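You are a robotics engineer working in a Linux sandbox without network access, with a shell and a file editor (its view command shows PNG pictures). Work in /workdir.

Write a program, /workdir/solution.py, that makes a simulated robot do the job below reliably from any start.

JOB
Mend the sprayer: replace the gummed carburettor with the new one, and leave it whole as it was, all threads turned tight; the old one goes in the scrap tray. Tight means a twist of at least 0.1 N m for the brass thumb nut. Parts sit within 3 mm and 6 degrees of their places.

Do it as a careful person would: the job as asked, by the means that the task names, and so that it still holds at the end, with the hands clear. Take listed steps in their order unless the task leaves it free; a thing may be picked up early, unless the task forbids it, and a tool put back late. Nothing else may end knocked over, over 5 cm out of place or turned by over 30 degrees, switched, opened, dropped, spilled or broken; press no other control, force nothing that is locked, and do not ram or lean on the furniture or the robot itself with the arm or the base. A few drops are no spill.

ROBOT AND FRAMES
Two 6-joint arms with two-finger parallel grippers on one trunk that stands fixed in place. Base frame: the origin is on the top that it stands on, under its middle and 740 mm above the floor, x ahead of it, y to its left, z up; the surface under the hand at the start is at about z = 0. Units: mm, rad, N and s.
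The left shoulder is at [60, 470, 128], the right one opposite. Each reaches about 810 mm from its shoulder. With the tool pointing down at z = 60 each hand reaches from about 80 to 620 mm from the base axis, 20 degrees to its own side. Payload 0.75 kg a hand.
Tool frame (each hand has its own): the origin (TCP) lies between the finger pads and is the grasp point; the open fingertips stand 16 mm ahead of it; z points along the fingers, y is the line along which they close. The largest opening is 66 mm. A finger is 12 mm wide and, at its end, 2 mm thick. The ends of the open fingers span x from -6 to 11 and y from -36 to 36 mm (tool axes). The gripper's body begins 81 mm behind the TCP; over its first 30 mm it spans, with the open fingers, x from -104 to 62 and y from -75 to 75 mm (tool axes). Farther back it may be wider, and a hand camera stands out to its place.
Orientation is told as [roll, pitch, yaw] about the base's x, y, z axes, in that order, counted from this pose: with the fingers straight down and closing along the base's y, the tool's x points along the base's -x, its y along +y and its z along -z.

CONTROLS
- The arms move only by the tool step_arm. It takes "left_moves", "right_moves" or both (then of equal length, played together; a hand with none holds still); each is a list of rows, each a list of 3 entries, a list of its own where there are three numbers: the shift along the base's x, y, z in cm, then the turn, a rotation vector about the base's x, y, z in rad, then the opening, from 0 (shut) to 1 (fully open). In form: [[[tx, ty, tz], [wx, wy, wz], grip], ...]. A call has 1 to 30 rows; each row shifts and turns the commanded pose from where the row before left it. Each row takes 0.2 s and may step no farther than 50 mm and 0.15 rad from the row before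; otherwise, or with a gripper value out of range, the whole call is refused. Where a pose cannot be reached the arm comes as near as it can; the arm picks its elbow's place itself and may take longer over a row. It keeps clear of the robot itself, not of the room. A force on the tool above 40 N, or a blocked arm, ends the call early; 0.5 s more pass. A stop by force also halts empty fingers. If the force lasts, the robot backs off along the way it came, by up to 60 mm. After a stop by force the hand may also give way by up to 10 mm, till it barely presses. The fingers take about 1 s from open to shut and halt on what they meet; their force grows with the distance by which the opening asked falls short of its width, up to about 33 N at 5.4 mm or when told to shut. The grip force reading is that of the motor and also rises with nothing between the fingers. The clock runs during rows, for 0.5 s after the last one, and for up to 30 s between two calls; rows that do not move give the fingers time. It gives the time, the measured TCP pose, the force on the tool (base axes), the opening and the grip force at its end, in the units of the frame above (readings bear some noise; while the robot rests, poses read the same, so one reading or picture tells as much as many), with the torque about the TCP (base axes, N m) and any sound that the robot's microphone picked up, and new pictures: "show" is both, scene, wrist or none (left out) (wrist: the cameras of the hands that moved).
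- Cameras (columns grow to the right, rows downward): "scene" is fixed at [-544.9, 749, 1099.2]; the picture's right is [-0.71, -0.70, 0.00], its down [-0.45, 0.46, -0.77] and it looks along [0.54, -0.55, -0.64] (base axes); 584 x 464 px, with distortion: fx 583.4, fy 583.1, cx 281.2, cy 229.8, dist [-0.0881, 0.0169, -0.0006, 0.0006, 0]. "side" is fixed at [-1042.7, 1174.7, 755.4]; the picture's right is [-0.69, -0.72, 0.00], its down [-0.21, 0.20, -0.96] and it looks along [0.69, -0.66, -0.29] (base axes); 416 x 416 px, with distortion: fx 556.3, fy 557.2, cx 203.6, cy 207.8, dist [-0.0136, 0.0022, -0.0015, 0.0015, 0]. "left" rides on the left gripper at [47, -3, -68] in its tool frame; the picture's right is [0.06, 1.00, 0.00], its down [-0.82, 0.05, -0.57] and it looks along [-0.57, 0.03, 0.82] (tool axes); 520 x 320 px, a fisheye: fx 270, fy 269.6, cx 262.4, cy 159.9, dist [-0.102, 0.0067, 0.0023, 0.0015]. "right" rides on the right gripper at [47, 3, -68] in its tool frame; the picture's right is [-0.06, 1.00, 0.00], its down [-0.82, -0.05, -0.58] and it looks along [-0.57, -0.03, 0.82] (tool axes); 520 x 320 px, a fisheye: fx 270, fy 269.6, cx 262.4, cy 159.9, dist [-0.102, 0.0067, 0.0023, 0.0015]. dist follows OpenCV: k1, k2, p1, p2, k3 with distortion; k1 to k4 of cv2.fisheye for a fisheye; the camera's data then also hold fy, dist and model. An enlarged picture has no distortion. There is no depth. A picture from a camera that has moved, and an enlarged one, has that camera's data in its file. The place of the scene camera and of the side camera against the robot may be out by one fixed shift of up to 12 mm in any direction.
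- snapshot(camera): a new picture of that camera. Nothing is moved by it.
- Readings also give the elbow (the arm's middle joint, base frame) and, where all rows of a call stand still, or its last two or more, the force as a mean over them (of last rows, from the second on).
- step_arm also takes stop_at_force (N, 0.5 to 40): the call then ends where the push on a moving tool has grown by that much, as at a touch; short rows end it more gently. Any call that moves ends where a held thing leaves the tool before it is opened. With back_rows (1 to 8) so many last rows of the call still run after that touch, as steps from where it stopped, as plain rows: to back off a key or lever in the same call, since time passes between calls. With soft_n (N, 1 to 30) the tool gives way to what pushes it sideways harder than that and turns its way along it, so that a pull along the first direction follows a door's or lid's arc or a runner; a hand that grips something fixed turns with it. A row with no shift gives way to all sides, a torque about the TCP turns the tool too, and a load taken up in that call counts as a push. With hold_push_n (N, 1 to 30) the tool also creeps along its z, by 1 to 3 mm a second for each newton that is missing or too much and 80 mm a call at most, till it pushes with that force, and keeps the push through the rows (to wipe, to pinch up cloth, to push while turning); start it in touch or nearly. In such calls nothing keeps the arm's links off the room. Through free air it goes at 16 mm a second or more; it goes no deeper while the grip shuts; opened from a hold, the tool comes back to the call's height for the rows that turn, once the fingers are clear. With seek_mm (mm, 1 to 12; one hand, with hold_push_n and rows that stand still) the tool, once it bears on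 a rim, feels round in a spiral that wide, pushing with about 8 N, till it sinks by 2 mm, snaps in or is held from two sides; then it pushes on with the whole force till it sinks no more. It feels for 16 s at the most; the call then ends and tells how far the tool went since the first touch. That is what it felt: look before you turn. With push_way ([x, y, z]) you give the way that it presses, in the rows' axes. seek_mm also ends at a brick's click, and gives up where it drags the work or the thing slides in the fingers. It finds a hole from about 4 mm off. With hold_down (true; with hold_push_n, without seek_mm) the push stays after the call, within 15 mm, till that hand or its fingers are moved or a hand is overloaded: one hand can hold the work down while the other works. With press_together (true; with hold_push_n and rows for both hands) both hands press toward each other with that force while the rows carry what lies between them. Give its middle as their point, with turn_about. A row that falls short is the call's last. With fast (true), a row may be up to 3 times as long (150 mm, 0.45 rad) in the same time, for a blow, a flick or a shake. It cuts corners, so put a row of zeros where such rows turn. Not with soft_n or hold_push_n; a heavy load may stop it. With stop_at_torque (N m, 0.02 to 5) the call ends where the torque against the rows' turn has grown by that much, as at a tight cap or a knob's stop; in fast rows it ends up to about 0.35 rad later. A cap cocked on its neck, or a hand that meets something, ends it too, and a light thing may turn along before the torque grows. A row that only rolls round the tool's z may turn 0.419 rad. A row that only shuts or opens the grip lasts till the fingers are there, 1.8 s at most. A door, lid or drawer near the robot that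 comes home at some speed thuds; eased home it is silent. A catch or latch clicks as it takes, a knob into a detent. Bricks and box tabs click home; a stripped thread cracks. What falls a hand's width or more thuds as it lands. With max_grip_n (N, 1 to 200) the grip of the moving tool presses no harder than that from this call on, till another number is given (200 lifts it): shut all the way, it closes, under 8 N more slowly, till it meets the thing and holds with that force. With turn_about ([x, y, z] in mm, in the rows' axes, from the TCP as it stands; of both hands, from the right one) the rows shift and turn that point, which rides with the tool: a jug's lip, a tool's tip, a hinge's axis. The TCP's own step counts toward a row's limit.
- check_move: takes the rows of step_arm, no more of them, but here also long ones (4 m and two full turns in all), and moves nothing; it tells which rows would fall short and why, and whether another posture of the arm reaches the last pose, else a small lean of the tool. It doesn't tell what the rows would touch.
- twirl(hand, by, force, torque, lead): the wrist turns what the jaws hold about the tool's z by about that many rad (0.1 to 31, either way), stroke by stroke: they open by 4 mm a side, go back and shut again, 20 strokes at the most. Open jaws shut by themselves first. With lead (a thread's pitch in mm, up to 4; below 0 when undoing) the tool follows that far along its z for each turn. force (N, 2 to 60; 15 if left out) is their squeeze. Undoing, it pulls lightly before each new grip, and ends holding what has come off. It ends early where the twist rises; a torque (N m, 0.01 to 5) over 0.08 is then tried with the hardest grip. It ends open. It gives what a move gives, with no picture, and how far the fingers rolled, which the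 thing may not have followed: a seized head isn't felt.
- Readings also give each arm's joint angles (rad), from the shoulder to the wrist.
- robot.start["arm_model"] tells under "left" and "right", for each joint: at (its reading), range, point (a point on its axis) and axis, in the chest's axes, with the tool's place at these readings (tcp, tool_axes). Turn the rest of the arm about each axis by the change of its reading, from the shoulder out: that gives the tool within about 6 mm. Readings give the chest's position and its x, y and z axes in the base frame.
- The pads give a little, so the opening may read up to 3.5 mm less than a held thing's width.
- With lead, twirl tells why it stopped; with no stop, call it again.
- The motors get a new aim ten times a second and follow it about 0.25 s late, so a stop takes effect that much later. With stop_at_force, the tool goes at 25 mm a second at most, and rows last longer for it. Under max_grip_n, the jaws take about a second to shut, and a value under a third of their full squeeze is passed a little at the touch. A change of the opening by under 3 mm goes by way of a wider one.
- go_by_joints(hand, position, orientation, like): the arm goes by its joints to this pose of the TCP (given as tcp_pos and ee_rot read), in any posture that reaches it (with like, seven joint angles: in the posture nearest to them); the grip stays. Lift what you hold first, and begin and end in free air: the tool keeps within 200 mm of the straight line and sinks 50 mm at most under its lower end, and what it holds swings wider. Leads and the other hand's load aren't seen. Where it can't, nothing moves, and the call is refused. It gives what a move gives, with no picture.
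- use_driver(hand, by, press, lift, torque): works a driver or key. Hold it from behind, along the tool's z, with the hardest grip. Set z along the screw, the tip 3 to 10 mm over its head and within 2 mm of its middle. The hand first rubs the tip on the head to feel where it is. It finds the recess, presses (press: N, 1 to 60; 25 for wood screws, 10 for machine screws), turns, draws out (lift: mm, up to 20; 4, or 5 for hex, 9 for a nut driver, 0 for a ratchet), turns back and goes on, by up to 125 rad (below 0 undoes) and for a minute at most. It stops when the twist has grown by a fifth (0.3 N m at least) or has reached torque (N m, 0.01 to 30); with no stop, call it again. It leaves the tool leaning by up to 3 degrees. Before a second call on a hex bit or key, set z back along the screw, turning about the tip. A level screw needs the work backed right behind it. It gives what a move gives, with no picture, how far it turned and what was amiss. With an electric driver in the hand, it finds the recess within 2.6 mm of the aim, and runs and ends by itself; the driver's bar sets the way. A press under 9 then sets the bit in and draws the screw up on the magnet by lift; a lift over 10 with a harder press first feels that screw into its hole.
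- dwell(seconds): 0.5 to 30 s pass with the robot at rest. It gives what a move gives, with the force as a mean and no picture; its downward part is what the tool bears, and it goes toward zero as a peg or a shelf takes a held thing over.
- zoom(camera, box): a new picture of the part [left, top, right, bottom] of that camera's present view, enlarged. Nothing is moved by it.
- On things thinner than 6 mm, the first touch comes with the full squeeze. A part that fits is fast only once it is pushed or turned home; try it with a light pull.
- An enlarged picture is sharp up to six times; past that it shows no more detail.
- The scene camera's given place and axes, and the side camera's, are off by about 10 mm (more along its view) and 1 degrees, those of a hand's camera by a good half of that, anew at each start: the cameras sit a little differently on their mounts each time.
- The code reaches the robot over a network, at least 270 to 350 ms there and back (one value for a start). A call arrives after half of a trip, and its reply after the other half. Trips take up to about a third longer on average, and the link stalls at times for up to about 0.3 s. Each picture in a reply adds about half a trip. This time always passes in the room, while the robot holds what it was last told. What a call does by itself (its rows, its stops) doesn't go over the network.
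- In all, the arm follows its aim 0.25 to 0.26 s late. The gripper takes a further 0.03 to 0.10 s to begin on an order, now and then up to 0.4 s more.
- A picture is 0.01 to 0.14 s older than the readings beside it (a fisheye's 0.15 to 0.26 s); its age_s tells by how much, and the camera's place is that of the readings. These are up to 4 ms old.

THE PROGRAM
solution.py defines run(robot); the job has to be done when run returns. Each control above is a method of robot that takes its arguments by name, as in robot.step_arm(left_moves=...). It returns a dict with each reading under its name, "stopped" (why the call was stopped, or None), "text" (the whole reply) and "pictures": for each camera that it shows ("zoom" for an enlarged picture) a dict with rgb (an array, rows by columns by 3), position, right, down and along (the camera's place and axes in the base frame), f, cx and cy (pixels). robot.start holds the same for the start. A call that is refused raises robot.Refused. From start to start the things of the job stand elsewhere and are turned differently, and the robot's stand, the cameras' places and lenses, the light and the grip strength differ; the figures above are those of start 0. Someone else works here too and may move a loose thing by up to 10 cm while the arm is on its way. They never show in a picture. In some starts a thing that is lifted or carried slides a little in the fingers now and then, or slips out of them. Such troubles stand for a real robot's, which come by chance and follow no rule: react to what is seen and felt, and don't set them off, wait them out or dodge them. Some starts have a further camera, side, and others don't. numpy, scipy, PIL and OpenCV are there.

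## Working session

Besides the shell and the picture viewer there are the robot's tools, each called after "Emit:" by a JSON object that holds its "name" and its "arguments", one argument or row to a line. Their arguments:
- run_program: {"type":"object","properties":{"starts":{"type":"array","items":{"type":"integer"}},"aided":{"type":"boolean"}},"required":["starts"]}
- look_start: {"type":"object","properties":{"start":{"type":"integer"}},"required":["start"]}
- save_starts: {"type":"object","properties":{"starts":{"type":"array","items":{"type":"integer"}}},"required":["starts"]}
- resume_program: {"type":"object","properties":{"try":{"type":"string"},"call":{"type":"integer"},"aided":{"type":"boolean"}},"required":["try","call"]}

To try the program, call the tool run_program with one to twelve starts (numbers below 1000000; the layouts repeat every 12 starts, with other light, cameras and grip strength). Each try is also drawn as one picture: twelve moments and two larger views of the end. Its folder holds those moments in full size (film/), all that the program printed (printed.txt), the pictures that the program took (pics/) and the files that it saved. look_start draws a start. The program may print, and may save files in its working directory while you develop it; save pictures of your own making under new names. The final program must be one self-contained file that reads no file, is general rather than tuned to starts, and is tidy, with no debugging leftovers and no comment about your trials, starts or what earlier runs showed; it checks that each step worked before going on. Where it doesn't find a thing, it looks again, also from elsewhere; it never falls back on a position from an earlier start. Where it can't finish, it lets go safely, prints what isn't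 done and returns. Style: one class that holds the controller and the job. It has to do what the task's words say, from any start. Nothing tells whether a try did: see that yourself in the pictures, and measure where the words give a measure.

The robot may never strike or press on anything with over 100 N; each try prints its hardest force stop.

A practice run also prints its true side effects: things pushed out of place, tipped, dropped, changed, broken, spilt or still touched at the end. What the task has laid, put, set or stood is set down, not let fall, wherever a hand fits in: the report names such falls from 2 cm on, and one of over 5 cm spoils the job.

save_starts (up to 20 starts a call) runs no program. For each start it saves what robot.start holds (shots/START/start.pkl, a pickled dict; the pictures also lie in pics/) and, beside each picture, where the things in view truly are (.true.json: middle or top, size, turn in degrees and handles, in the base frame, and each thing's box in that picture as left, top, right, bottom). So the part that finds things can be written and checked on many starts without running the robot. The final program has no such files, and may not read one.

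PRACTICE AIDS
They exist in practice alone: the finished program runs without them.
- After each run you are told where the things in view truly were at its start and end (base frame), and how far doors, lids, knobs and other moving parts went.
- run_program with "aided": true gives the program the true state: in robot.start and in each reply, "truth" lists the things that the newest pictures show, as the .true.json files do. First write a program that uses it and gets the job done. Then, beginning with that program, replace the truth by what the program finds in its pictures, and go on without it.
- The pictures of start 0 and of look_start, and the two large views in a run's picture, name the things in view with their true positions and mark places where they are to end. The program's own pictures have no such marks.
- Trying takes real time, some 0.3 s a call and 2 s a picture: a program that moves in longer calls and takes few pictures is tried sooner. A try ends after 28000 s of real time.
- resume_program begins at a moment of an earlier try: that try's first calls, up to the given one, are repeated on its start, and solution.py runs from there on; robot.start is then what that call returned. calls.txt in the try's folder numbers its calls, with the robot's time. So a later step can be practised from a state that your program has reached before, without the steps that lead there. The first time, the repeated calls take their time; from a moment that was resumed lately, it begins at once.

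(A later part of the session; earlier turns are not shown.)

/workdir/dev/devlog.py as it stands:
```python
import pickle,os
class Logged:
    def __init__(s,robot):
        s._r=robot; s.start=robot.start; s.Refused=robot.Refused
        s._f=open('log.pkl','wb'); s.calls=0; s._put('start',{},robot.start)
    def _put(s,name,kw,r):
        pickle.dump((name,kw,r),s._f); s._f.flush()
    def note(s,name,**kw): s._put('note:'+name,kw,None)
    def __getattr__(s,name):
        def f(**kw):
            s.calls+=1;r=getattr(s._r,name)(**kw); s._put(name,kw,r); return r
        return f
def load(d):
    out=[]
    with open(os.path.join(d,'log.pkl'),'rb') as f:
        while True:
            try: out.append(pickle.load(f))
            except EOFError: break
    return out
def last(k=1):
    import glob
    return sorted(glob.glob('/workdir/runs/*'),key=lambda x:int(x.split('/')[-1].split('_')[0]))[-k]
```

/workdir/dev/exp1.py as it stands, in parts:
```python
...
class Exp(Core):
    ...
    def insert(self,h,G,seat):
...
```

```bash
cd /workdir && ls -d runs/013*; python3 - <<'EOF'
import sys,glob;sys.path.insert(0,'dev')
import devlog,numpy as np
for r in sorted(glob.glob('runs/0*')):
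    try:L=devlog.load(r)
    except Exception as e:continue
    for i,(n,kw,rep) in enumerate(L):
        if rep and 'left the tool' in (rep.get('stopped') or ''):
            print(r,i)
            for n2,kw2,r2 in L[i-4:i+1]:
                if n2!='step_arm':continue
                h='left' if 'left_moves' in kw2 else 'right'
                m=kw2[h+'_moves'];print('  ',h,len(m),np.round(m[0][0],1),m[0][2],'t',r2['t'],r2[h+'_tcp_pos'],r2[h+'_opening'],r2[h+'_grip_force'],(r2['stopped'] or '')[:60])
EOF
```

```text
runs/013_start7
runs/013_start7 15
   right 9 [ 0.   0.  -0.3] 1.0 t 426.2 [156.5, -190.6, 31.3] 66.0 0.1 
   right 1 [0. 0. 0.] 0.0 t 428.2 [156.0, -190.9, 29.4] 56.2 30.6 
   right 5 [0.  0.  0.8] 0.0 t 430.9 [154.8, -196.0, 61.6] 56.2 31.5 
   right 9 [0.  0.  2.5] 0.0 t 433.5 [158.0, -189.6, 222.7] 0.0 24.2 stopped in row 9 (right hand): the held thing left the tool;
runs/025_start106 277
   left 4 [ 0.   0.  -0.3] 0.6060606060606061 t 641.1 [116.9, 216.5, 24.2] 39.9 0.1 
   left 2 [ 0.   0.  -0.2] 0.6060606060606061 t 642.3 [116.7, 216.2, 20.2] 39.9 0.1 
   left 1 [0. 0. 0.] 0.0 t 643.8 [117.1, 216.1, 19.9] 18.5 33.2 
   left 3 [0.  0.  0.8] 0.0 t 645.3 [115.6, 221.7, 36.8] 1.9 0.1 
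   left 3 [0.  0.  2.1] 0.0 t 646.3 [115.7, 221.3, 38.6] 0.0 26.0 stopped in row 1 (left hand): the held thing left the tool; 
```

```bash
cd /workdir && ls && wc -l prog.py && cat solution.py && cat sm.sh && ls runs | tail -20
```

```text
__pycache__
dev
mont.py
pics
prog.py
runs
shots
show.sh
sm.sh
solution.py
start0
tr.sh
1521 prog.py
import sys
sys.path.insert(0,'/workdir/dev')
import dbg2
def run(robot):dbg2.main(robot)
#!/bin/bash
# sm.sh rundir : short summary
grep -n "^==\|RECOVER\|check_hold\|held\|inspect\|measure\|sits" $1/trace.txt | awk '{$1=$1};1' | sed 's/^\([0-9]*\): /\1:/' | awk '/held/{printf " | %s",substr($0,index($0,"held"));next}{printf "\n%s",substr($0,1,110)}' | head -${2:-120}; echo
018_start22
018_start23
019_start19
020_start19
021_start96
021_start99
022_start109
022_start111
023_start100
023_start106
024_start101
024_start108
025_start101
025_start106
026_start120
026_start122
026_start126
026_start128
026_start129
026_start131
```

```bash
cd /workdir && sed -n 1,520p prog.py
```

```text
"""Mends the sprayer: swaps its gummed carburettor for the new one and puts filter and nuts back."""
from types import SimpleNamespace

import cv2
import numpy as np
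from scipy.spatial.transform import Rotation

# ---------------------------------------------------------------- poses

def pose(p=(0, 0, 0), R=None):
    T = np.eye(4)
    T[:3, 3] = p
    if R is not None:
        T[:3, :3] = R
    return T


def rx(a):
    c, s = np.cos(a), np.sin(a)
    return np.array([[1, 0, 0], [0, c, -s], [0, s, c]])


def ry(a):
    c, s = np.cos(a), np.sin(a)
    return np.array([[c, 0, s], [0, 1, 0], [-s, 0, c]])


def rz(a):
    c, s = np.cos(a), np.sin(a)
    return np.array([[c, -s, 0], [s, c, 0], [0, 0, 1]])


def level(x, y, z, yaw=0.0):
    return pose((x, y, z), rz(yaw))


def yaw_of(T):
    return np.arctan2(T[1, 0], T[0, 0])


def inv(T):
    return pose(-T[:3, :3].T @ T[:3, 3], T[:3, :3].T)


def carry(T, P):
    return np.asarray(P, float) @ T[:3, :3].T + T[:3, 3]


def rotvec(R):
    return Rotation.from_matrix(R).as_rotvec()


def twist(x):
    return pose(x[:3], cv2.Rodrigues(np.array(x[3:], float))[0])


def untwist(T):
    return np.r_[T[:3, 3], rotvec(T[:3, :3])]


def raised(T, dz):
    return pose((0, 0, dz)) @ T


def unit(v):
    return v / (np.linalg.norm(v, axis=-1, keepdims=True) + 1e-12)


def wrap(a):
    return (a + np.pi) % (2 * np.pi) - np.pi


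def apart(A, B):
    return np.linalg.norm(A[:2, 3] - B[:2, 3])


def steps(d, w=(0, 0, 0), pace=25.0):
    """A shift d and a turn w, cut into rows of at most pace."""
    d, w = np.asarray(d, float), np.asarray(w, float)
    n = int(max(np.ceil(np.linalg.norm(d) / pace), np.ceil(np.linalg.norm(w) / 0.145), 1))
    return [(d / n, w / n)] * n


def between(A, B):
    return B[:3, 3] - A[:3, 3], rotvec(B[:3, :3] @ A[:3, :3].T)


# ---------------------------------------------------------------- arm

DOWN = np.diag([-1.0, 1.0, -1.0])
SIDE = {"left": -1, "right": 1}
OTHER = {"left": "right", "right": "left"}
UPPER, CRANK, FORE, HAND = np.hypot(300, 60), np.arctan2(60, 300), 300.0, 199.8
JAWS, TIPS, FOOT = 66.0, 16.0, 568.0
LEAST = np.array([-3.0, -1.75, 0.3, -2.0, 0.3, -2.95])
MOST = np.array([3.0, 1.2, 3.0, 2.0, 2.15, 2.95])
# Per arm: joint offsets, sag, and the shift and turn of the hand's camera.
ARM_SPREAD = np.r_[[0.025, 0.02, 0.02, 0.04, 0.03, 0.04], [0.008, 0.012, 0.008], [0.4, 0.3, 0.7], [0.005] * 3]


def shoulder(hand):
    return np.array([60.0, -470.0 * SIDE[hand], 128.0])


def forward(hand, q):
    g = SIDE[hand]
    waist = rz(g * q[0])
    elbow = shoulder(hand) + waist @ ry(q[1] + CRANK)[:, 2] * UPPER
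    R = waist @ ry(q[1] + q[2])
    wrist = elbow + R[:, 2] * FORE
    R = R @ rz(g * q[3]) @ ry(q[4]) @ rz(g * q[5])
    return pose(wrist + R[:, 2] * HAND, R)


def joints(hand, T):
    g = SIDE[hand]
    d = T[:3, 3] - T[:3, 2] * HAND - shoulder(hand)
    span = min(np.linalg.norm(d), UPPER + FORE - 1e-3)
    waist = np.arctan2(d[1], d[0])
    upper = np.arctan2(np.hypot(d[0], d[1]), d[2])
    upper -= np.arccos((UPPER**2 + span**2 - FORE**2) / (2 * UPPER * span))
    bend = np.pi - np.arccos((UPPER**2 + FORE**2 - span**2) / (2 * UPPER * FORE))
    M = (rz(waist) @ ry(upper + bend)).T @ T[:3, :3]
    return np.array([g * waist, upper - CRANK, bend + CRANK, g * np.arctan2(M[1, 2], M[0, 2]),
                     np.arccos(np.clip(M[2, 2], -1, 1)), g * np.arctan2(M[2, 1], -M[2, 0])])


def downward(x, y, z, yaw=0.0):
    return pose((x, y, z), rz(yaw) @ DOWN)


def heading(T):
    return np.arctan2(-T[1, 0], -T[0, 0])


def overhang(q):
    """How far from the robot's middle the upper arm stands out sideways when it leans back."""
    return 470 + (17 - 300 * np.sin(q[1])) * np.sin(q[0]) + 42 * abs(np.cos(q[0]))


def joint_error(q, k):
    """How far the joints truly stand from their readings: offsets k[:6], sag k[6:9]."""
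    tool = np.sin(q[1] + q[2] + q[4])
    fore = np.sin(q[1] + q[2]) + 0.25 * tool
    upper = fore + 1.5 * np.sin(q[1] + CRANK)
    return k[:6] + np.array([0, k[6] * upper, k[7] * fore, 0, k[8] * tool, 0])


# ---------------------------------------------------------------- cameras

def make_view(picture):
    axes = np.array([picture["right"], picture["down"], picture["along"]]).T
    rgb = np.ascontiguousarray(picture["rgb"])
    soft = cv2.GaussianBlur(np.sqrt(rgb.astype(np.float32) + 8) * 16, (0, 0), 0.8)
    r, g, b = np.moveaxis(np.log(cv2.GaussianBlur(rgb.astype(np.float32), (0, 0), 0.8) + 10), 2, 0)
    return SimpleNamespace(
        tone=np.dstack([r - g, b - g, (r + g + b) / 3]),
        rgb=rgb, gx=cv2.Sobel(soft, cv2.CV_32F, 1, 0) / 8, gy=cv2.Sobel(soft, cv2.CV_32F, 0, 1) / 8,
        f=np.array([picture["f"], picture.get("fy", picture["f"])]),
        c=np.array([picture["cx"], picture["cy"]]), dist=picture.get("dist"),
        fisheye=picture.get("model") == "fisheye", blind=np.zeros(rgb.shape[:2], bool),
        pose=pose(picture["position"], Rotation.from_matrix(axes).as_matrix()))


def project(view, P):
    k = view.dist
    if view.fisheye:
        r = np.hypot(P[..., 0], P[..., 1]) + 1e-9
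        t = np.arctan2(r, P[..., 2])
        u = t * t
        xy = P[..., :2] * (t * (1 + u * (k[0] + u * (k[1] + u * (k[2] + u * k[3])))) / r)[..., None]
    else:
        xy = P[..., :2] / np.maximum(P[..., 2:], 1e-3)
        if k is not None:
            u = np.minimum((xy * xy).sum(-1, keepdims=True), 1.5)
            xy = xy * (1 + u * (k[0] + u * k[1]))
    return xy * view.f + view.c


def sight_line(view, uv):
    want = (np.asarray(uv, float) - view.c) / view.f
    xy = want.copy()
    for _ in range(12):
        if view.fisheye:
            t = np.linalg.norm(xy, axis=-1, keepdims=True) + 1e-9
            ray = np.concatenate([xy * np.sin(t) / t, np.cos(t)], -1)
        else:
            ray = unit(np.concatenate([xy, np.ones_like(xy[..., :1])], -1))
        xy += want - (project(view, ray) - view.c) / view.f
    return ray


def sample(image, uv, how=cv2.INTER_LINEAR):
    m = uv.reshape(-1, uv.shape[-2], 2).astype(np.float32)
    out = np.concatenate([cv2.remap(image, m[i:i + 30000], None, how) for i in range(0, len(m), 30000)])
    return out.reshape(uv.shape[:-1] + image.shape[2:])


# ---------------------------------------------------------------- shapes and their outlines

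def rounded(a, b, r, at=(0, 0)):
    t = (np.linspace(0, np.pi / 2, 6) + np.arange(4)[:, None] * np.pi / 2)
    corners = np.array([[1, 1], [-1, 1], [-1, -1], [1, -1]]) * [a / 2 - r, b / 2 - r]
    return (corners[:, None] + r * np.stack([np.cos(t), np.sin(t)], -1)).reshape(-1, 2) + at


def circle(r, at=(0, 0)):
    t = np.arange(24) * np.pi / 12
    return r * np.c_[np.cos(t), np.sin(t)] + at


def trace(polygon, z, step):
    """Points (first three columns) and directions (last three) along a level polygon."""
    e = np.roll(polygon, -1, 0) - polygon
    ends = np.r_[0, np.cumsum(np.linalg.norm(e, axis=1))]
    n = max(int(ends[-1] / step), 14)
    t = (np.arange(n) + 0.5) * ends[-1] / n
    i = np.searchsorted(ends, t) - 1
    return np.c_[polygon[i] + unit(e[i]) * (t - ends[i])[:, None], np.full(n, z), unit(e[i]), np.zeros(n)]


def prism(polygon, z0, z1, edges="top bottom side", marks=(), step=2.0, play=0.0):
    """An upright convex solid; edges names the ones that show, marks are openings in its top.

    The first solid of a shape may have play: it can lie that far aside against the others.
    """
    e = unit(np.roll(polygon, -1, 0) - polygon)
    n = np.c_[e[:, 1], -e[:, 0]]
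    lines = [np.zeros((0, 6))] + [trace(m, z1, step) for m in marks]
    lines += [trace(polygon, z, step) for z, name in ((z1, "top"), (z0, "bottom")) if name in edges]
    return SimpleNamespace(
        polygon=polygon, lines=np.concatenate(lines), play=play,
        heights=np.arange(z0 + step / 2, z1, step) if "side" in edges else [],
        normals=np.r_[np.c_[n, np.zeros(len(n))], [[0, 0, 1], [0, 0, -1]]],
        offsets=np.r_[(n * polygon).sum(1), z1, -z0])


def nudged(solid, d):
    return SimpleNamespace(polygon=solid.polygon + d, lines=solid.lines + [*d, 0, 0, 0, 0], heights=solid.heights,
                           normals=solid.normals, offsets=solid.offsets + solid.normals[:, :2] @ d)


def wire(lines):
    return SimpleNamespace(polygon=None, lines=lines, heights=[])


def hidden(solid, eye, P, grow=-0.05):
    """Which of the points P the solid hides from the eye."""
    if solid.polygon is None:
        return np.zeros(len(P), bool)
    rate = (P - eye) @ solid.normals.T
    t = (solid.offsets + grow - solid.normals @ eye) / np.where(rate == 0, 1e-9, rate)
    enter, leave = np.where(rate < 0, t, 0).max(1), np.where(rate >= 0, t, 9).min(1)
    return (enter < leave) & (enter < 1 - 0.3 / np.linalg.norm(P - eye, axis=1))


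def outline(view, T, shape):
    """The points and directions of the edges of shape that show when it stands at T in the camera's frame."""
    eye = inv(T)[:3, 3]
    lines = [s.lines for s in shape]
    for s in shape:
        if len(s.heights):
            facing = s.normals[:-2] @ eye > s.offsets[:-2]
            for corner in s.polygon[facing != np.roll(facing, 1)]:
                lines.append(np.array([[*corner, z, 0, 0, 1] for z in s.heights]))
    lines = np.concatenate(lines)
    uv = project(view, carry(T, lines[:, :3]))
    keep = ((uv > 3) & (uv < np.array(view.blind.shape[::-1]) - 4)).all(1)
    lines, uv = lines[keep], uv[keep].astype(int)
    lines = lines[~view.blind[uv[:, 1], uv[:, 0]]]
    for s in shape:
        lines = lines[~hidden(s, eye, lines[:, :3])]
    return lines[:, :3], lines[:, 3:]


def edge_pixels(view, T, P, D):
    uv = project(view, carry(T, P))
    t = unit(project(view, carry(T, P + 0.2 * D)) - uv)
    return uv, np.stack([t[..., 1], -t[..., 0]], -1)


def edge_strength(view, uv, n, how=cv2.INTER_CUBIC):
    gx, gy = sample(view.gx, uv, how), sample(view.gy, uv, how)
    across = np.linalg.norm(gx * n[..., :1] + gy * n[..., 1:], axis=-1)
    along = np.linalg.norm(gx * n[..., 1:] - gy * n[..., :1], axis=-1)
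    return np.maximum(across - 0.5 * along, 0)


def slide(view, T, shape, reach, turns=(0,), scales=(1,)):
    """Poses near T, best first, at which the outline lies on edges after a shift of up to reach pixels."""
    P, D = outline(view, T, shape)
    if len(P) < 12:
        return [T]
    pick = np.linspace(0, len(P) - 1, min(len(P), 90)).astype(int)
    P, D = P[pick], D[pick]
    s = np.arange(-reach, reach + 1, 2.0)
    shifts = np.stack(np.meshgrid(s, s), -1).reshape(-1, 2)
    found = []
    for turn in turns:
        for scale in scales:
            middle = carry(T, P.mean(0))
            T1 = pose(middle * (scale - 1)) @ T @ level(0, 0, 0, turn)
            uv, n = edge_pixels(view, T1, P, D)
            score = np.tanh(edge_strength(view, uv + shifts[:, None], n, cv2.INTER_LINEAR) / 6).mean(1)
            middle = carry(T1, P.mean(0))
            there = sight_line(view, project(view, middle) + shifts[score.argmax()]) * np.linalg.norm(middle)
            found.append((score.max(), pose(there - middle) @ T1))
    return [T1 for _, T1 in sorted(found, key=lambda f: -f[0])]


def fit(view, T, shape, prior, spread, ranges=(6, 4, 3, 2, 2)):
    """Draws the outline of shape onto the picture's edges; spread is the covariance of the prior pose."""
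    stiffness = np.linalg.inv(spread)
    for reach in ranges:
        P, D = outline(view, T, shape)
        if len(P) < 12:
            return SimpleNamespace(T=T, score=0.0, information=np.zeros((6, 6)), doubt=0.0)
        uv, n = edge_pixels(view, T, P, D)
        s = np.arange(-reach - 1.5, reach + 1.51, 0.5)
        profile = edge_strength(view, uv[:, None] + s[:, None] * n[:, None], n[:, None])
        a, b, c = profile[:, :-2], profile[:, 1:-1], profile[:, 2:]
        place = s[1:-1] + np.clip(0.25 * (a - c) / np.minimum(a - 2 * b + c, -1e-6), -0.5, 0.5)
        merit = np.where((b >= a) & (b > c), np.tanh(np.maximum(b - 1, 0) / 6), 0)
        rows = np.arange(len(P))
        for step in range(5):
            moved = [((project(view, carry(T @ twist(e), P)) - uv) * n).sum(1)
                     for e in np.r_[np.zeros((1, 6)), np.eye(6) * 1e-4]]
            J = (np.array(moved[1:]) - moved[0]).T / 1e-4
            gap = moved[0][:, None] - place
            weight = merit / (1 + (gap / max(reach * 0.5 * 0.85**step, 0.7))**2)**1.5
            best = weight.argmax(1)
            gap, weight = gap[rows, best], weight[rows, best] * 0.25
            information = J.T @ (J * weight[:, None])
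            off = untwist(inv(prior) @ T)
            T = T @ twist(-np.linalg.solve(information + stiffness, J.T @ (weight * gap) + stiffness @ off))
    good = (merit[rows, best] > 0.15) & (abs(gap) < 1)
    return SimpleNamespace(T=T, score=good.mean(), information=information, doubt=off @ stiffness @ off)


def worth(found):
    return found.score - 0.004 * found.doubt


def best_fit(view, starts, shape, prior, spread):
    best = max((fit(view, T, shape, prior, spread) for T in starts), key=worth)
    if shape[0].play:
        fits = []
        for d in ground((0, 0), shape[0].play, shape[0].play / 2).reshape(-1, 2):
            fits.append(fit(view, best.T, [nudged(shape[0], d)] + shape[1:], prior, spread, (4, 2, 2)))
            fits[-1].doubt += 4 * d @ d
        best = max(fits, key=worth)
    return best


def sigmas(*s):
    return np.diag(np.square(s))


# Straight edges of one finger that the hand's camera sees, from the middle of its gripping face.
FINGER_EDGES = np.array([[[7.6, 0.0, 16.0], [-0.4, 0.0, 16.0]], [[-1.4, 0.04, 14.01], [-25.06, 6.45, -52.76]],
                         [[9.13, 2.25, 14.64], [18.61, 23.8, -33.7]], [[10.8, 5.96, -43.42], [19.44, 7.16, -52.66]],
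                         [[16.21, 7.47, -55.8], [2.0, 7.06, -55.91]]])
FINGER_RIM = np.array([[-25.4, 6.5, -53], [-1.4, 0, 14], [-1.4, 0, 16], [9.1, 0, 16], [9.1, 2.3, 16],
                       [18.6, 24, -33.7], [34, 30, -45], [34, 45, -60], [4, 45, -60]])


def finger_shape(opening):
    t = np.linspace(0.03, 0.97, 20)[:, None, None]
    P = (FINGER_EDGES[:, 0] * (1 - t) + FINGER_EDGES[:, 1] * t).reshape(-1, 3) + [0, opening / 2, 0]
    lines = np.c_[P, np.tile(unit(FINGER_EDGES[:, 1] - FINGER_EDGES[:, 0]), (20, 1))]
    return [wire(np.r_[lines, lines * [1, -1, 1, 1, -1, 1]])]


def finger_mask(view, eye, opening):
    mask = np.zeros(view.blind.shape, np.uint8)
    rim = np.linspace(FINGER_RIM, np.roll(FINGER_RIM, -1, 0), 12, axis=1).reshape(-1, 3) + [0, opening / 2, 0]
    for g in (1, -1):
        cv2.fillPoly(mask, [np.int32(project(view, carry(inv(eye), rim * [1, g, 1])).round())], 1)
    return cv2.dilate(mask, np.ones((7, 7))) > 0


# ---------------------------------------------------------------- finding things by their colours

def ramp(x, low, high):
    return np.clip((x - low) / (high - low), 0, 1) * 2 - 1


def colours(view, bench):
    """How well each pixel matches each colour, from -1 to 1; bench is the tint of the bench in this camera."""
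    red, blue, light = np.moveaxis(view.tone, 2, 0)
    glare = ramp(view.rgb[..., 0].astype(np.float32), 215, 245)
    other = np.maximum(ramp(np.linalg.norm(view.tone[..., :2] - bench, axis=2), 0.13, 0.27), glare)
    plain = light[(other < 0) & ~view.blind]
    light = light - np.median(plain if len(plain) > 500 else light)
    window = np.ones((21, 21))
    paper = cv2.morphologyEx(np.minimum(ramp(light, 0.05, 0.35), other), cv2.MORPH_CLOSE, window)
    ink = cv2.dilate(cv2.morphologyEx(light, cv2.MORPH_BLACKHAT, window[:9, :9]), np.ones((41, 41)))
    return {"other": other, "red": ramp(red + np.minimum(blue, 0), 0.25, 0.55), "dark": ramp(-light, 0.1, 0.5),
            "brass": np.maximum(np.minimum(ramp(-blue, 0.25, 0.55), ramp(red + blue, 0.4, 0.1)), glare),
            "orange": np.minimum(ramp(red, 0.1, 0.35), ramp(-blue, 0.15, 0.45)),
            "print": np.minimum(paper, ramp(ink, 0.15, 0.35))}


def ground(centre, radius, cell):
    s = np.arange(-int(radius / cell), int(radius / cell) + 1) * cell
    return np.stack(np.meshgrid(s, s), -1) + centre


def lookup(view, xy, z):
    """The pixels of the points xy at the height z, and whether the view shows them."""
    P = carry(inv(view.pose), np.concatenate([xy, np.full(xy.shape[:-1] + (1,), z)], -1))
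    uv = project(view, P)
    return uv, (sample(np.float32(~view.blind), uv) > 0.99) & (P[..., 2] > 0.45 * np.linalg.norm(P, axis=-1))


def plan(views, colour, xy, z):
    """One colour at the points xy of the level z, as the views show it; 0 where none does."""
    total, count = 0, 0
    for view in views:
        uv, seen = lookup(view, xy, z)
        total, count = total + seen * sample(view.colours[colour], uv), count + seen
    return np.float32(total / np.maximum(count, 1))


def search(views, pattern, centre, radius, cell, turns):
    """The best level pose of a pattern within radius of centre, and its score (1 at best).

    A pattern's layers are: colour, height, polygon, width of a rim that lacks the colour, weight.
    """
    size = max(np.linalg.norm(polygon, axis=1).max() + rim for _, _, polygon, rim, _ in pattern)
    xy = ground(centre, radius + size, cell)
    half = int(size / cell) + 1
    plans = [plan(views, colour, xy, z) for colour, z, *_ in pattern]
    outside = np.linalg.norm(xy - centre, axis=2) > radius
    found = []
    for turn in turns:
        score = 0
        for layer, (_, _, polygon, rim, weight) in zip(plans, pattern):
            mask = np.zeros((2 * half + 1,) * 2, np.uint8)
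            corners = polygon @ rz(turn)[:2, :2].T / cell + half
            cv2.fillPoly(mask, [np.int32(corners * 16)], 1, shift=4)
            kernel = mask / mask.sum()
            if rim:
                around = (cv2.distanceTransform(1 - mask, cv2.DIST_L2, 5) <= rim / cell) & (mask == 0)
                kernel = (kernel - around / around.sum()) / 2
            score = score + weight * cv2.filter2D(layer, -1, kernel)
        score[outside] = -9
        found.append((score.max(), *xy.reshape(-1, 2)[score.argmax()], turn))
    score, x, y, turn = max(found)
    return level(x, y, 0, turn), score / sum(abs(layer[4]) for layer in pattern)


def patch(x0, x1, y0, y1):
    return np.array([[x0, y0], [x1, y0], [x1, y1], [x0, y1]], float)


def angles(n, span=2 * np.pi):
    return np.arange(n) * span / n


# ---------------------------------------------------------------- room to move

def box(x0, x1, y0, y1, z0, z1, margin=0.0, frame=np.eye(4)):
    low, high = np.array([x0, y0, z0], float), np.array([x1, y1, z1], float)
    return SimpleNamespace(T=frame @ pose((low + high) / 2), half=(high - low) / 2, margin=margin)


def placed(T, boxes):
    return [SimpleNamespace(T=T @ b.T, half=b.half, margin=b.margin) for b in boxes]


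def skin(b, n=3):
    s = np.linspace(-1, 1, n)
    return carry(b.T, np.stack(np.meshgrid(s, s, s), -1).reshape(-1, 3) * (b.half + b.margin))


def distance(boxes, P):
    """How far each of the points P lies from the nearest box."""
    T = np.array([b.T for b in boxes])
    d = abs((P - T[:, None, :3, 3]) @ T[:, :3, :3]) - np.array([b.half for b in boxes])[:, None]
    d = np.linalg.norm(np.maximum(d, 0), axis=2) + np.minimum(d.max(2), 0)
    return (d - np.array([b.margin for b in boxes])[:, None]).min(0)


def covered(view, boxes):
    """The pixels that the boxes cover."""
    mask = np.zeros(view.blind.shape, np.uint8)
    for b in boxes:
        P = carry(inv(view.pose), skin(b, 7))
        P = P[P[:, 2] > 0.3 * np.linalg.norm(P, axis=1)]
        if len(P):
            cv2.fillConvexPoly(mask, cv2.convexHull(np.int32(project(view, P))), 1)
    return mask > 0


# Balls (x, y, z, radius) that fill a finger, from its gripping face, and the rest of the hand.
FINGER = np.array([[3.5, 1, 12, 5], [3, 3, 0, 8], [2, 6, -15, 12], [0, 10, -35, 18], [0, 8, -60, 24]])
PALM = np.array([[0, y, -88, 28] for y in (-52, -26, 0, 26, 52)]
                + [[51, 0, -83, 16], [-82, 0, -121, 33], [0, 0, -130, 36], [0, 0, -175, 36]])


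def arm_balls(hand, T, opening, q):
    finger = FINGER + [0, opening / 2, 0, 0]
    balls = np.r_[finger, finger * [1, -1, 1, 1], PALM]
    elbow = shoulder(hand) + rz(SIDE[hand] * q[0]) @ ry(q[1] + CRANK)[:, 2] * UPPER
    forearm = np.linspace(carry(T, (0, 0, -HAND)), elbow, 12)
    return np.r_[carry(T, balls[:, :3]), forearm], np.r_[balls[:, 3], [30] * 12]


ROBOT = [box(-38, 38, -38, 38, 0, 32, 10), box(-15, 15, -15, 15, 0, 70, 20),
         box(0, 0, 0, 0, 0, 510, 24, pose((0, 0, 75), ry(-0.319)))]
ROBOT += [box(0, 120, y - 60, y + 60, 0, top, margin) for y in (-470, 470) for top, margin in ((0, 45), (150, 18))]


# ---------------------------------------------------------------- the things; each frame lies in the thing's underside

STUD = 22.0
CARB_Z, HOUSING_Z, COVER_Z, NUT_Z, STUD_TIP = 142.0, 172.0, 184.0, 204.0, 213.0
THREAD = 6.0
```

```bash
cd /workdir && sed -n 520,1010p prog.py
```

```text
def holes(r):
    return [circle(r, (x, 0)) for x in (-STUD, STUD)]


def nut_shape(z=0.0, x=0.0):
    return [prism(circle(9.6, (x, 0)), z + 3, z + 14.6, "top side", step=1.5)]


def cover_shape(z=0.0):
    slots = [rounded(3, 30, 1.45, (x, 0)) for x in (-8.1, -2.7, 2.7, 8.1)]
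    return [prism(rounded(76, 56, 7.5), z, z + 20, marks=slots + holes(3.35))]


def housing_shape(z=0.0):
    foam = prism(rounded(66, 46, 4.2), z + 3.5, z + 24.5, "top side", marks=holes(4.4), play=1.8)
    return [foam, prism(rounded(76, 56, 7.5), z, z + 12)]


def carb_shape(z=0.0):
    return [prism(rounded(57, 31.9, 5.8), z, z + 30, marks=holes(3.35) + [circle(7.5)], step=1.5),
            prism(rounded(31, 4, 0.1, (0, -18)), z + 2, z + 28, ""),
            prism(circle(8.5, (0, -25)), z + 7, z + 23, "")]


def flange_shape(z):
    return [prism(rounded(60, 36, 7), z - 8, z, "top", marks=[circle(7.5)], step=1.5)]


def stud_shape(z, length):
    return [prism(hole, z, z + length - 1.2, "top side", step=1.2) for hole in holes(2.5)]


ENGINE = [box(*sides, 0, top) for *sides, top in (
    (-88, 94, -51, 92, 10), (33, 63, -46, 122, 143), (63, 76, 0, 80, 118), (-75, 35, -5, 92, 122),
    (-44, 34, -66, 0, 106), (-12, 62, -88, -45, 85))]
ENGINE_FAR = [("brass", 212, hole, 0, 0.5) for hole in holes(9)] + [
    ("dark", 195, patch(-36, 36, -26, 26), 0, 1), ("dark", 80, patch(-70, 30, 10, 85), 0, 1),
    ("red", 80, patch(-40, 30, -62, -20), 0, 1.5), ("red", 80, patch(-70, 63, 20, 110), 0, -0.7),
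    ("other", 70, patch(-70, 63, -60, 100), 0, 1)]
ENGINE_TOP = [("brass", 217, hole, 6, 1) for hole in holes(9.5)] + [("other", 204, patch(-38, 38, -28, 28), 0, 0.5)]
COWL = [("red", 106, patch(-40, 30, -62, -30), 0, 1)]


def make_nut(x):
    return SimpleNamespace(
        name="thumb nut", kind="nut", at="engine", seat=level(x, 0, NUT_Z), shape=nut_shape, turns=[0.0], height=15,
        boxes=[box(-3, 3, -3, 3, 7, 8, 7)],
        pattern=[("brass", 14, circle(9.5), 8, 1), ("other", 10, circle(11), 10, 1)],
        width=18.3, jaws=40, grasps=[downward(0, 0, 20, a) @ pose((-1, 0, 0)) for a in angles(12)])


def make_shell(name, seat, shape, height, hollow, tips, pattern):
    """A half of the air filter; hollow is how high its holes begin, and tips how high the fingers end."""
    return SimpleNamespace(
        name=name, kind="shell", at="engine", seat=level(0, 0, seat), shape=shape, turns=angles(18, np.pi),
        height=height, hollow=hollow, boxes=[box(-33, 33, -23, 23, 5, height - 5, 5)], pattern=pattern,
        width=55.4, jaws=JAWS, grasps=[downward(0, 0, TIPS + tips, a) @ pose((-3, 0, 0)) for a in (0, np.pi)])


def make_cover():
    pattern = [("other", 17, patch(-38, 38, -28, 28), 14, 1), ("brass", 20, patch(-30, 30, -20, 20), 0, -0.3)]
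    return make_shell("filter cover", COVER_Z, cover_shape, 20, 12.5, 4.5, pattern)


def make_housing():
    pattern = [("other", 16, patch(-38, 38, -28, 28), 14, 0.5), ("brass", 23, patch(-33, 33, -23, 23), 12, 1)]
    return make_shell("filter housing with its foam", HOUSING_Z, housing_shape, 24.5, 0, 1.0, pattern)


def make_carb(name, at, bulb):
    return SimpleNamespace(
        name=name, kind="carb", at=at, seat=level(0, 0, CARB_Z), shape=carb_shape, turns=angles(36),
        height=30, hollow=0, boxes=[box(-24, 24, -14, 19, 5, 25, 5), box(-2, 2, -26, -20, 13, 17, 7)],
        pattern=[("other", 26, patch(-28, 28, -18, 19), 16, 1), (bulb, 18, circle(6.5, (0, -27)), 0, 0.4)],
        width=56.3, jaws=JAWS,
        grasps=[downward(0, 0, 12, a) @ pose(R=ry(lean)) @ pose((-3, 0, -TIPS))
                for lean in (0, 0.2, -0.2, 0.4, -0.4) for a in (np.pi / 2, -np.pi / 2)])


def make_tray():
    return SimpleNamespace(
        name="scrap tray", kind="tray", at="lost", turns=angles(24, np.pi), height=24,
        pattern=[("red", 20, patch(-70, 70, -60, 60), 16, 1)],
        boxes=[box(x - 2, x + 2, -60, 60, 0, 24) for x in (-68, 68)] + [box(-70, 70, y - 2, y + 2, 0, 24) for y in (-58, 58)])


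def make_leaflet():
    def strip(colour, x0, x1, z, weight):
        return colour, z, patch(x0, x1, 0.728 * z - 108, 0.728 * z - 84), 0, weight

    face = [strip("other", -210, 210, 25, 1)] + [strip("print", -210, 210, z, 0.7) for z in (80, 160, 230)]
    ends = [strip("print", x - 16, x + 16, z, -0.25) for z in (20, 120, 220) for x in (-232, 232)]
    edges = [("other", 0, patch(-210, 210, -122, -100), 0, -1.5), ("print", 265, patch(-210, 210, 110, 140), 0, -1)]
    return SimpleNamespace(
        name="leaflet", kind="leaflet", at="lost", turns=angles(72), pattern=face + ends + edges,
        boxes=[box(-210, 210, 0, 0, 0, 328, 12, pose((0, -96, 0), rx(-0.63))), box(-210, 210, 40, 96, 0, 200, 12)])


def lying(part, T):
    """The pose of the part on the bench under T."""
    return level(*T[:2, 3], 0, yaw_of(T) if len(part.turns) > 1 else 0)


ROOM = 18.0
HOVER = 100.0
STROKE = 5.6
NUT_GRIP = 30.0
TIGHT = 0.16


class Mechanic:
    """Drives both arms through the job.

    The arms' readings are off by millimetres and degrees, so each picture of a known shape also updates a belief
    about those errors and about the engine's place; all poses here are true poses under that belief.
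    A thing is at the "engine", on the "bench" (T in the base frame), in a hand (T in the tool's frame),
    in the "tray", or "lost" (T is where it was last).
    """

    def __init__(self, robot):
        self.robot = robot
        self.now = robot.start
        self.grip = {hand: 1.0 for hand in SIDE}
        self.told = {hand: DOWN for hand in SIDE}
        self.mount, self.tints = {}, {}
        self.edge = {hand: FOOT for hand in SIDE}
        self.belief = np.zeros(33)
        self.spread = sigmas(*ARM_SPREAD, *ARM_SPREAD, 0, 0, 0)
        self.main = None
        self.overview, self.taken = [], []
        self.nuts = [make_nut(-STUD), make_nut(STUD)]
        self.cover, self.housing = make_cover(), make_housing()
        self.old = make_carb("gummed carburettor", "engine", "other")
        self.new = make_carb("new carburettor", "lost", "orange")
        self.tray, self.leaflet = make_tray(), make_leaflet()
        self.parts = [self.old, self.new, self.housing, self.cover, *self.nuts]
        self.things = self.parts + [self.tray, self.leaflet]

    # ------------------------------------------------------------ the job

    def jobs(self):
        first, second = self.nuts
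        return [("find the sprayer", self.survey),
                ("take off the first nut", self.park, first),
                ("take off the second nut", self.park, second),
                ("take off the filter cover", self.park, self.cover),
                ("take off the filter housing", self.park, self.housing),
                ("put the gummed carburettor in the scrap tray", self.scrap, self.old),
                ("fit the new carburettor", self.slide_on, self.new),
                ("refit the filter housing", self.slide_on, self.housing),
                ("refit the filter cover", self.slide_on, self.cover),
                ("tighten the first nut", self.screw_on, first),
                ("tighten the second nut", self.screw_on, second)]

    def work(self):
        jobs = self.jobs()
        while jobs and self.persist(*jobs[0]):
            jobs.pop(0)
        for hand in SIDE:
            self.persist(f"clear the {hand} hand", self.clear, hand)
        print("Not done: " + "; ".join(job[0] for job in jobs) if jobs else "The sprayer is mended.")

    def persist(self, what, step, *things):
        for attempt in range(6):
            try:
                if attempt:
                    self.recover()
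                step(*things)
                return True
            except (RuntimeError, self.robot.Refused) as trouble:
                print(f"Trying to {what}: {trouble}")
        return False

    def recover(self):
        """Lets go of what is still on the engine, and lifts the hands clear."""
        for hand in SIDE:
            part = self.load(hand)
            if part and abs(self.opening(hand) - part.width) > 5:
                self.lose(part)
            if not self.load(hand):
                self.play(hand, [min(max(self.opening(hand) + 14, 36), JAWS)], max_grip_n=200)
            here = self.tool(hand)
            self.rise(hand, 280 if apart(here, self.engine()) < 50 else 140)

    def clear(self, hand):
        part = self.load(hand)
        if part:
            self.set_down(part, self.free_spot(part))
        self.rest(hand)

    def park(self, part):
        if part.at == "lost":
            self.seek(part)
        if part.at == "engine":
            self.take_off(part)
        if part.at in SIDE:
            self.set_down(part, self.free_spot(part))

    def scrap(self, part):
        for _ in range(4):
            if self.tray.at == "lost":
                self.seek(self.tray)
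            hand = self.better_hand(lambda h: self.tray_spot(h, part, inv(part.grasps[0]))[0], self.main)
            self.fetch(hand, part)
            if part.at == "tray":
                return
            spot = self.tray_spot(hand, part, part.T)[1]
            self.travel(hand, self.hover(hand, spot @ inv(part.T)))
            if self.stays(self.tray, self.look(hand)):
                self.set_down(part, spot)
                if part.at == "tray":
                    return
        raise RuntimeError("the scrap tray is not where it was")

    def slide_on(self, part):
        """Lowers a part with two holes over the studs till it rests on its seat."""
        hand = self.main
        self.fetch(hand, part)
        if part.at == "engine":
            return
        if part.kind == "shell" and not self.reaches(hand, self.engine(250) @ inv(part.T)):
            part.T = part.T @ level(0, 0, 0, np.pi)
        self.travel(hand, self.engine(250) @ inv(part.T))
        entry = STUD_TIP - part.hollow
        for shift in ((0, 0), (0, 0), (0, 1.5), (0, -1.5), (1.5, 0), (-1.5, 0)):
            self.check_hold(part)
            self.aim(hand, self.engine(entry + 4) @ pose((*shift, 0)) @ inv(part.T), 0.6)
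            if self.lower(part, entry - 12, touch=False) < 6:
                self.lower(part, part.seat[2, 3], 10)
                self.check_hold(part)
                if self.height(part) < part.seat[2, 3] + 4:
                    break
            self.play(hand, steps((0, 0, STUD_TIP + 24 - self.height(part)), pace=5))
        else:
            self.set_down(part, self.free_spot(part))
            raise RuntimeError(f"the {part.name} does not go over the studs")
        self.release(part, "engine")
        self.rise(hand, 250)
        if not self.inspect(hand):
            part.at = "lost"
            raise RuntimeError(f"the {part.name} is not seen on its seat")

    def screw_on(self, nut):
        hand = self.main
        self.fetch(hand, nut)
        if nut.at == hand:
            self.start_thread(nut)
        for _ in range(3):
            self.run_down(nut)
            if self.tighten(nut):
                break
        else:
            raise RuntimeError("the nut does not get tight")
        self.rise(hand, 260)
        if not self.inspect(hand) or not self.sits(nut):
            raise RuntimeError("the nut is not down on the cover")

    # ------------------------------------------------------------ nuts

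    def wound(self, T, way):
        """The tool's pose over the part at T with the wrist wound back for a stroke in (1) or out (-1)."""
        hand = self.main
        out = T[:2, 3] - shoulder(hand)[:2]
        return downward(*T[:3, 3], np.arctan2(out[1], out[0]) + way * STROKE / 2)

    def over_nut(self, nut, way, risen=0.0):
        return self.wound(raised(self.engine() @ nut.seat, 21 + risen), way) @ pose((-1, 0, 0))

    def roll(self, hand, angle, pace=0.41):
        n = int(abs(angle) / pace) + 1
        return [(np.zeros(3), self.told[hand][:, 2] * angle / n)] * n

    def wind_back(self, nut, way):
        """Lets go of the nut and winds the wrist back for the next stroke, centred again if it has rolled aside."""
        hand = self.main
        here, stud = self.tool(hand), self.engine() @ nut.seat
        if apart(here, stud) > 3.5:
            self.play(hand, [30])
            self.aim(hand, downward(*stud[:2, 3], here[2, 3], heading(here)), 1.2, 4)
        angle = -way * STROKE / 2 - SIDE[hand] * joints(hand, self.reading(hand))[5]
        self.play(hand, [30] + self.roll(hand, angle))

    def comes_off(self):
        """Pulls lightly on the held nut; where it stays, the hand goes back."""
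        hand = self.main
        z = self.tool(hand)[2, 3]
        for pull in (10, 4):
            self.play(hand, steps((0, 0, pull), pace=4))
        if self.tool(hand)[2, 3] > z + 4.5:
            return True
        self.play(hand, steps((0, 0, -14), pace=4))
        return False

    def unscrew(self, nut):
        hand = self.main
        for stroke in range(12):
            self.grasp(hand, nut)
            self.play(hand, self.roll(hand, -STROKE))
            if stroke >= 5 and self.comes_off():
                return
            self.wind_back(nut, -1)
            if stroke == 3:
                self.aim(hand, self.over_nut(nut, -1, 3.5), 0.8)
        raise RuntimeError("the nut does not come off")

    def start_thread(self, nut):
        hand = self.main
        stud = self.engine() @ nut.seat
        self.travel(hand, self.wound(raised(stud, 66), 1))
        for _ in range(3):
            self.check_hold(nut)
            if np.linalg.norm(nut.T[:2, 3] - [1, 0]) > 2.5 or -nut.T[2, 2] < np.cos(0.1):
                break
            self.inspect(hand)
            stud = self.engine() @ nut.seat
            self.aim(hand, self.wound(raised(stud, STUD_TIP + 3 - NUT_Z), 1) @ pose(-nut.T[:3, 3]), 0.5)
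            self.lower(nut, NUT_Z + THREAD, 6)
            self.play(hand, self.roll(hand, STROKE))
            if not self.comes_off():
                nut.at = "engine"
                return
            self.rise(hand, 260)
            self.play(hand, self.roll(hand, -STROKE))
        self.set_down(nut, self.free_spot(nut))
        raise RuntimeError("the nut does not take the thread")

    def run_down(self, nut):
        """Turns the nut in till the twist grows, at half the pace where it may seat."""
        hand = self.main
        if apart(self.tool(hand), self.engine() @ nut.seat) > 5 or self.tool(hand)[2, 3] > NUT_Z + 35:
            self.reach_for(nut, lambda: self.over_nut(nut, 1, 2))
        for stroke in range(8):
            self.wind_back(nut, 1)
            if stroke in (1, 4):
                self.aim(hand, self.over_nut(nut, 1, 2.5), 0.8, 2)
            self.grasp(hand, nut, NUT_GRIP)
            if self.play(hand, self.roll(hand, STROKE, 0.41 if 0 < stroke < 4 else 0.2), stop_at_torque=0.12):
                return

    def tighten(self, nut):
        """Turns the seated nut on in small steps; tells whether the twist gets TIGHT above the wrist's friction."""
        hand = self.main

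        def step():
            self.play(hand, self.roll(hand, 0.06))
            return self.now[hand + "_ft_torque"][2]

        self.wind_back(nut, 1)
        self.aim(hand, self.over_nut(nut, 1, 2), 0.8, 2)
        idle = np.mean([step() for _ in range(5)][1:])
        self.grasp(hand, nut, NUT_GRIP)
        firm = 0
        for _ in range(16):
            firm += step() - idle > TIGHT
            if firm == 3:
                break
        self.play(hand, [nut.jaws - 4])
        return firm == 3

    # ------------------------------------------------------------ taking and putting

    def load(self, hand):
        return next((part for part in self.parts if part.at == hand), None)

    def height(self, part):
        return (self.tool(part.at) @ part.T)[2, 3]

    def lose(self, part):
        part.at, part.T = "lost", lying(part, self.tool(part.at) @ part.T)

    def better_hand(self, room, liked):
        if room(liked) >= min(0.6 * ROOM, room(OTHER[liked])):
            return liked
        return OTHER[liked]

    def fetch(self, hand, part):
        """Gets the part into that hand, by way of the other one where it lies out of reach.

        A lost part that turns up where it is meant to go is left there.
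        """
        for _ in range(10):
            if part.at == "lost":
                self.seek(part)
            if part.at in (hand, "tray" if part is self.old else "engine"):
                return
            if part.at in SIDE:
                self.set_down(part, self.free_spot(part, hand))
            elif part.at == "engine":
                self.take_off(part)
            else:
                self.pick_up(self.better_hand(lambda h: self.best_grasp(h, part, part.T)[0], hand), part)
        raise RuntimeError(f"the {part.name} cannot be got hold of")

    def grasp(self, hand, part, force=200):
        self.play(hand, [0], max_grip_n=force)
        if abs(self.opening(hand) - part.width) > 3:
            raise RuntimeError(f"the fingers close to {self.opening(hand):.0f} mm, not on the {part.name}")

    def release(self, part, at):
        hand = part.at
        part.at, part.T = at, lying(part, self.tool(hand) @ part.T)
        self.play(hand, [part.jaws])

    def check_hold(self, part):
        """Measures how the part lies midway between the fingers: it can slide along them and turn about their line."""
        hand = part.at
        if abs(self.opening(hand) - part.width) > 5:
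            raise RuntimeError(f"the {part.name} has left the fingers")
        view = self.look(hand, load=False)
        part.T[1, 3] = 0
        A = np.array([untwist(inv(part.T) @ twist(e) @ part.T) for e in np.eye(6) * 1e-4]).T / 1e-4
        spread = A @ sigmas(2.5, 0.3, 2.5, 0.015, 0.05, 0.02) @ A.T
        shape, rated = part.shape(), []
        for sunk in (0,) if part.kind == "nut" else (0, 5, 10, 15):
            expected = inv(self.eye(hand)) @ part.T @ pose((0, 0, -sunk))
            found = best_fit(view, [expected] + slide(view, expected, shape, 24), shape, expected, spread)
            rated.append((worth(found) - 0.004 * sunk, found))
        best = max(rated, key=lambda r: r[0])[1]
        if best.score > 0.45:
            part.T = self.eye(hand) @ best.T

    def reach_for(self, part, goal):
        """Brings the open fingers round a part on the engine; goal() is the tool's pose by the newest belief."""
        hand = self.main
        self.grip[hand] = part.jaws / JAWS
        self.travel(hand, raised(goal(), 262 - goal()[2, 3]))
        if not self.inspect(hand):
            raise RuntimeError("the engine's top does not look as expected")
        self.close_in(hand, part, goal())

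    def close_in(self, hand, part, goal):
        self.go(hand, raised(goal, part.height + 8))
        self.aim(hand, raised(goal, part.height), 0.8, 4)
        self.right_up(hand, goal, 8)
        left = self.tool(hand)[2, 3] - goal[2, 3]
        for short in (4, 0, 0, 0):
            self.play(hand, steps((0, 0, short - left), pace=3), stop_at_force=12)
            before, left = left, self.tool(hand)[2, 3] - goal[2, 3]
            if left < 1.5 or (not short and 0.5 * before < left < 4):
                return
        raise RuntimeError(f"the fingers are held up over the {part.name}")

    def take_off(self, part):
        hand = self.main
        if part.kind == "nut":
            self.reach_for(part, lambda: self.over_nut(part, -1))
            self.unscrew(part)
            part.at, part.T = hand, pose((0, 0, 18), DOWN)
        else:
            grasp = min(part.grasps[:2], key=lambda G: abs(joints(hand, self.engine(NUT_Z) @ G)[5]))
            self.reach_for(part, lambda: self.engine() @ part.seat @ grasp)
            self.grasp(hand, part)
            part.at, part.T = hand, inv(self.tool(hand)) @ self.engine() @ part.seat
        self.play(hand, steps((0, 0, STUD_TIP + 12 - self.height(part)), pace=5))
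        self.rise(hand, 246 + part.T[2, 3])
        self.check_hold(part)

    def pick_up(self, hand, part):
        """Takes a part from the bench; where it lies elsewhere than thought, it only notes that."""
        room, grasp = self.best_grasp(hand, part, part.T)
        if room < 0:
            part.at = "lost"
            raise RuntimeError(f"there is no room for a hand at the {part.name}")
        self.grip[hand] = part.jaws / JAWS
        self.travel(hand, self.hover(hand, part.T @ grasp))
        before = part.T
        view = self.look(hand)
        if not (self.find(part, [view], before, 130) and self.measure(part, view)):
            part.at = "lost"
            return
        if apart(part.T, before) > 15 or abs(wrap(yaw_of(part.T) - yaw_of(before))) > 0.3:
            return
        self.go(hand, raised(part.T @ grasp, part.height + 14))
        if not self.measure(part, self.look(hand)):
            return self.rise(hand, HOVER + 30)
        self.close_in(hand, part, part.T @ grasp)
        self.grasp(hand, part)
        part.at, part.T = hand, inv(self.tool(hand)) @ part.T
        self.rise(hand, self.tool(hand)[2, 3] + 24, 8)
        self.rise(hand, HOVER)
        self.check_hold(part)

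    def set_down(self, part, spot):
        hand = part.at
        self.travel(hand, self.hover(hand, spot @ inv(part.T)))
        self.check_hold(part)
        self.go(hand, raised(spot, 42) @ inv(part.T))
        self.aim(hand, raised(spot, 36) @ inv(part.T), 2.5, 6)
        self.right_up(hand, spot @ inv(part.T), 10)
```

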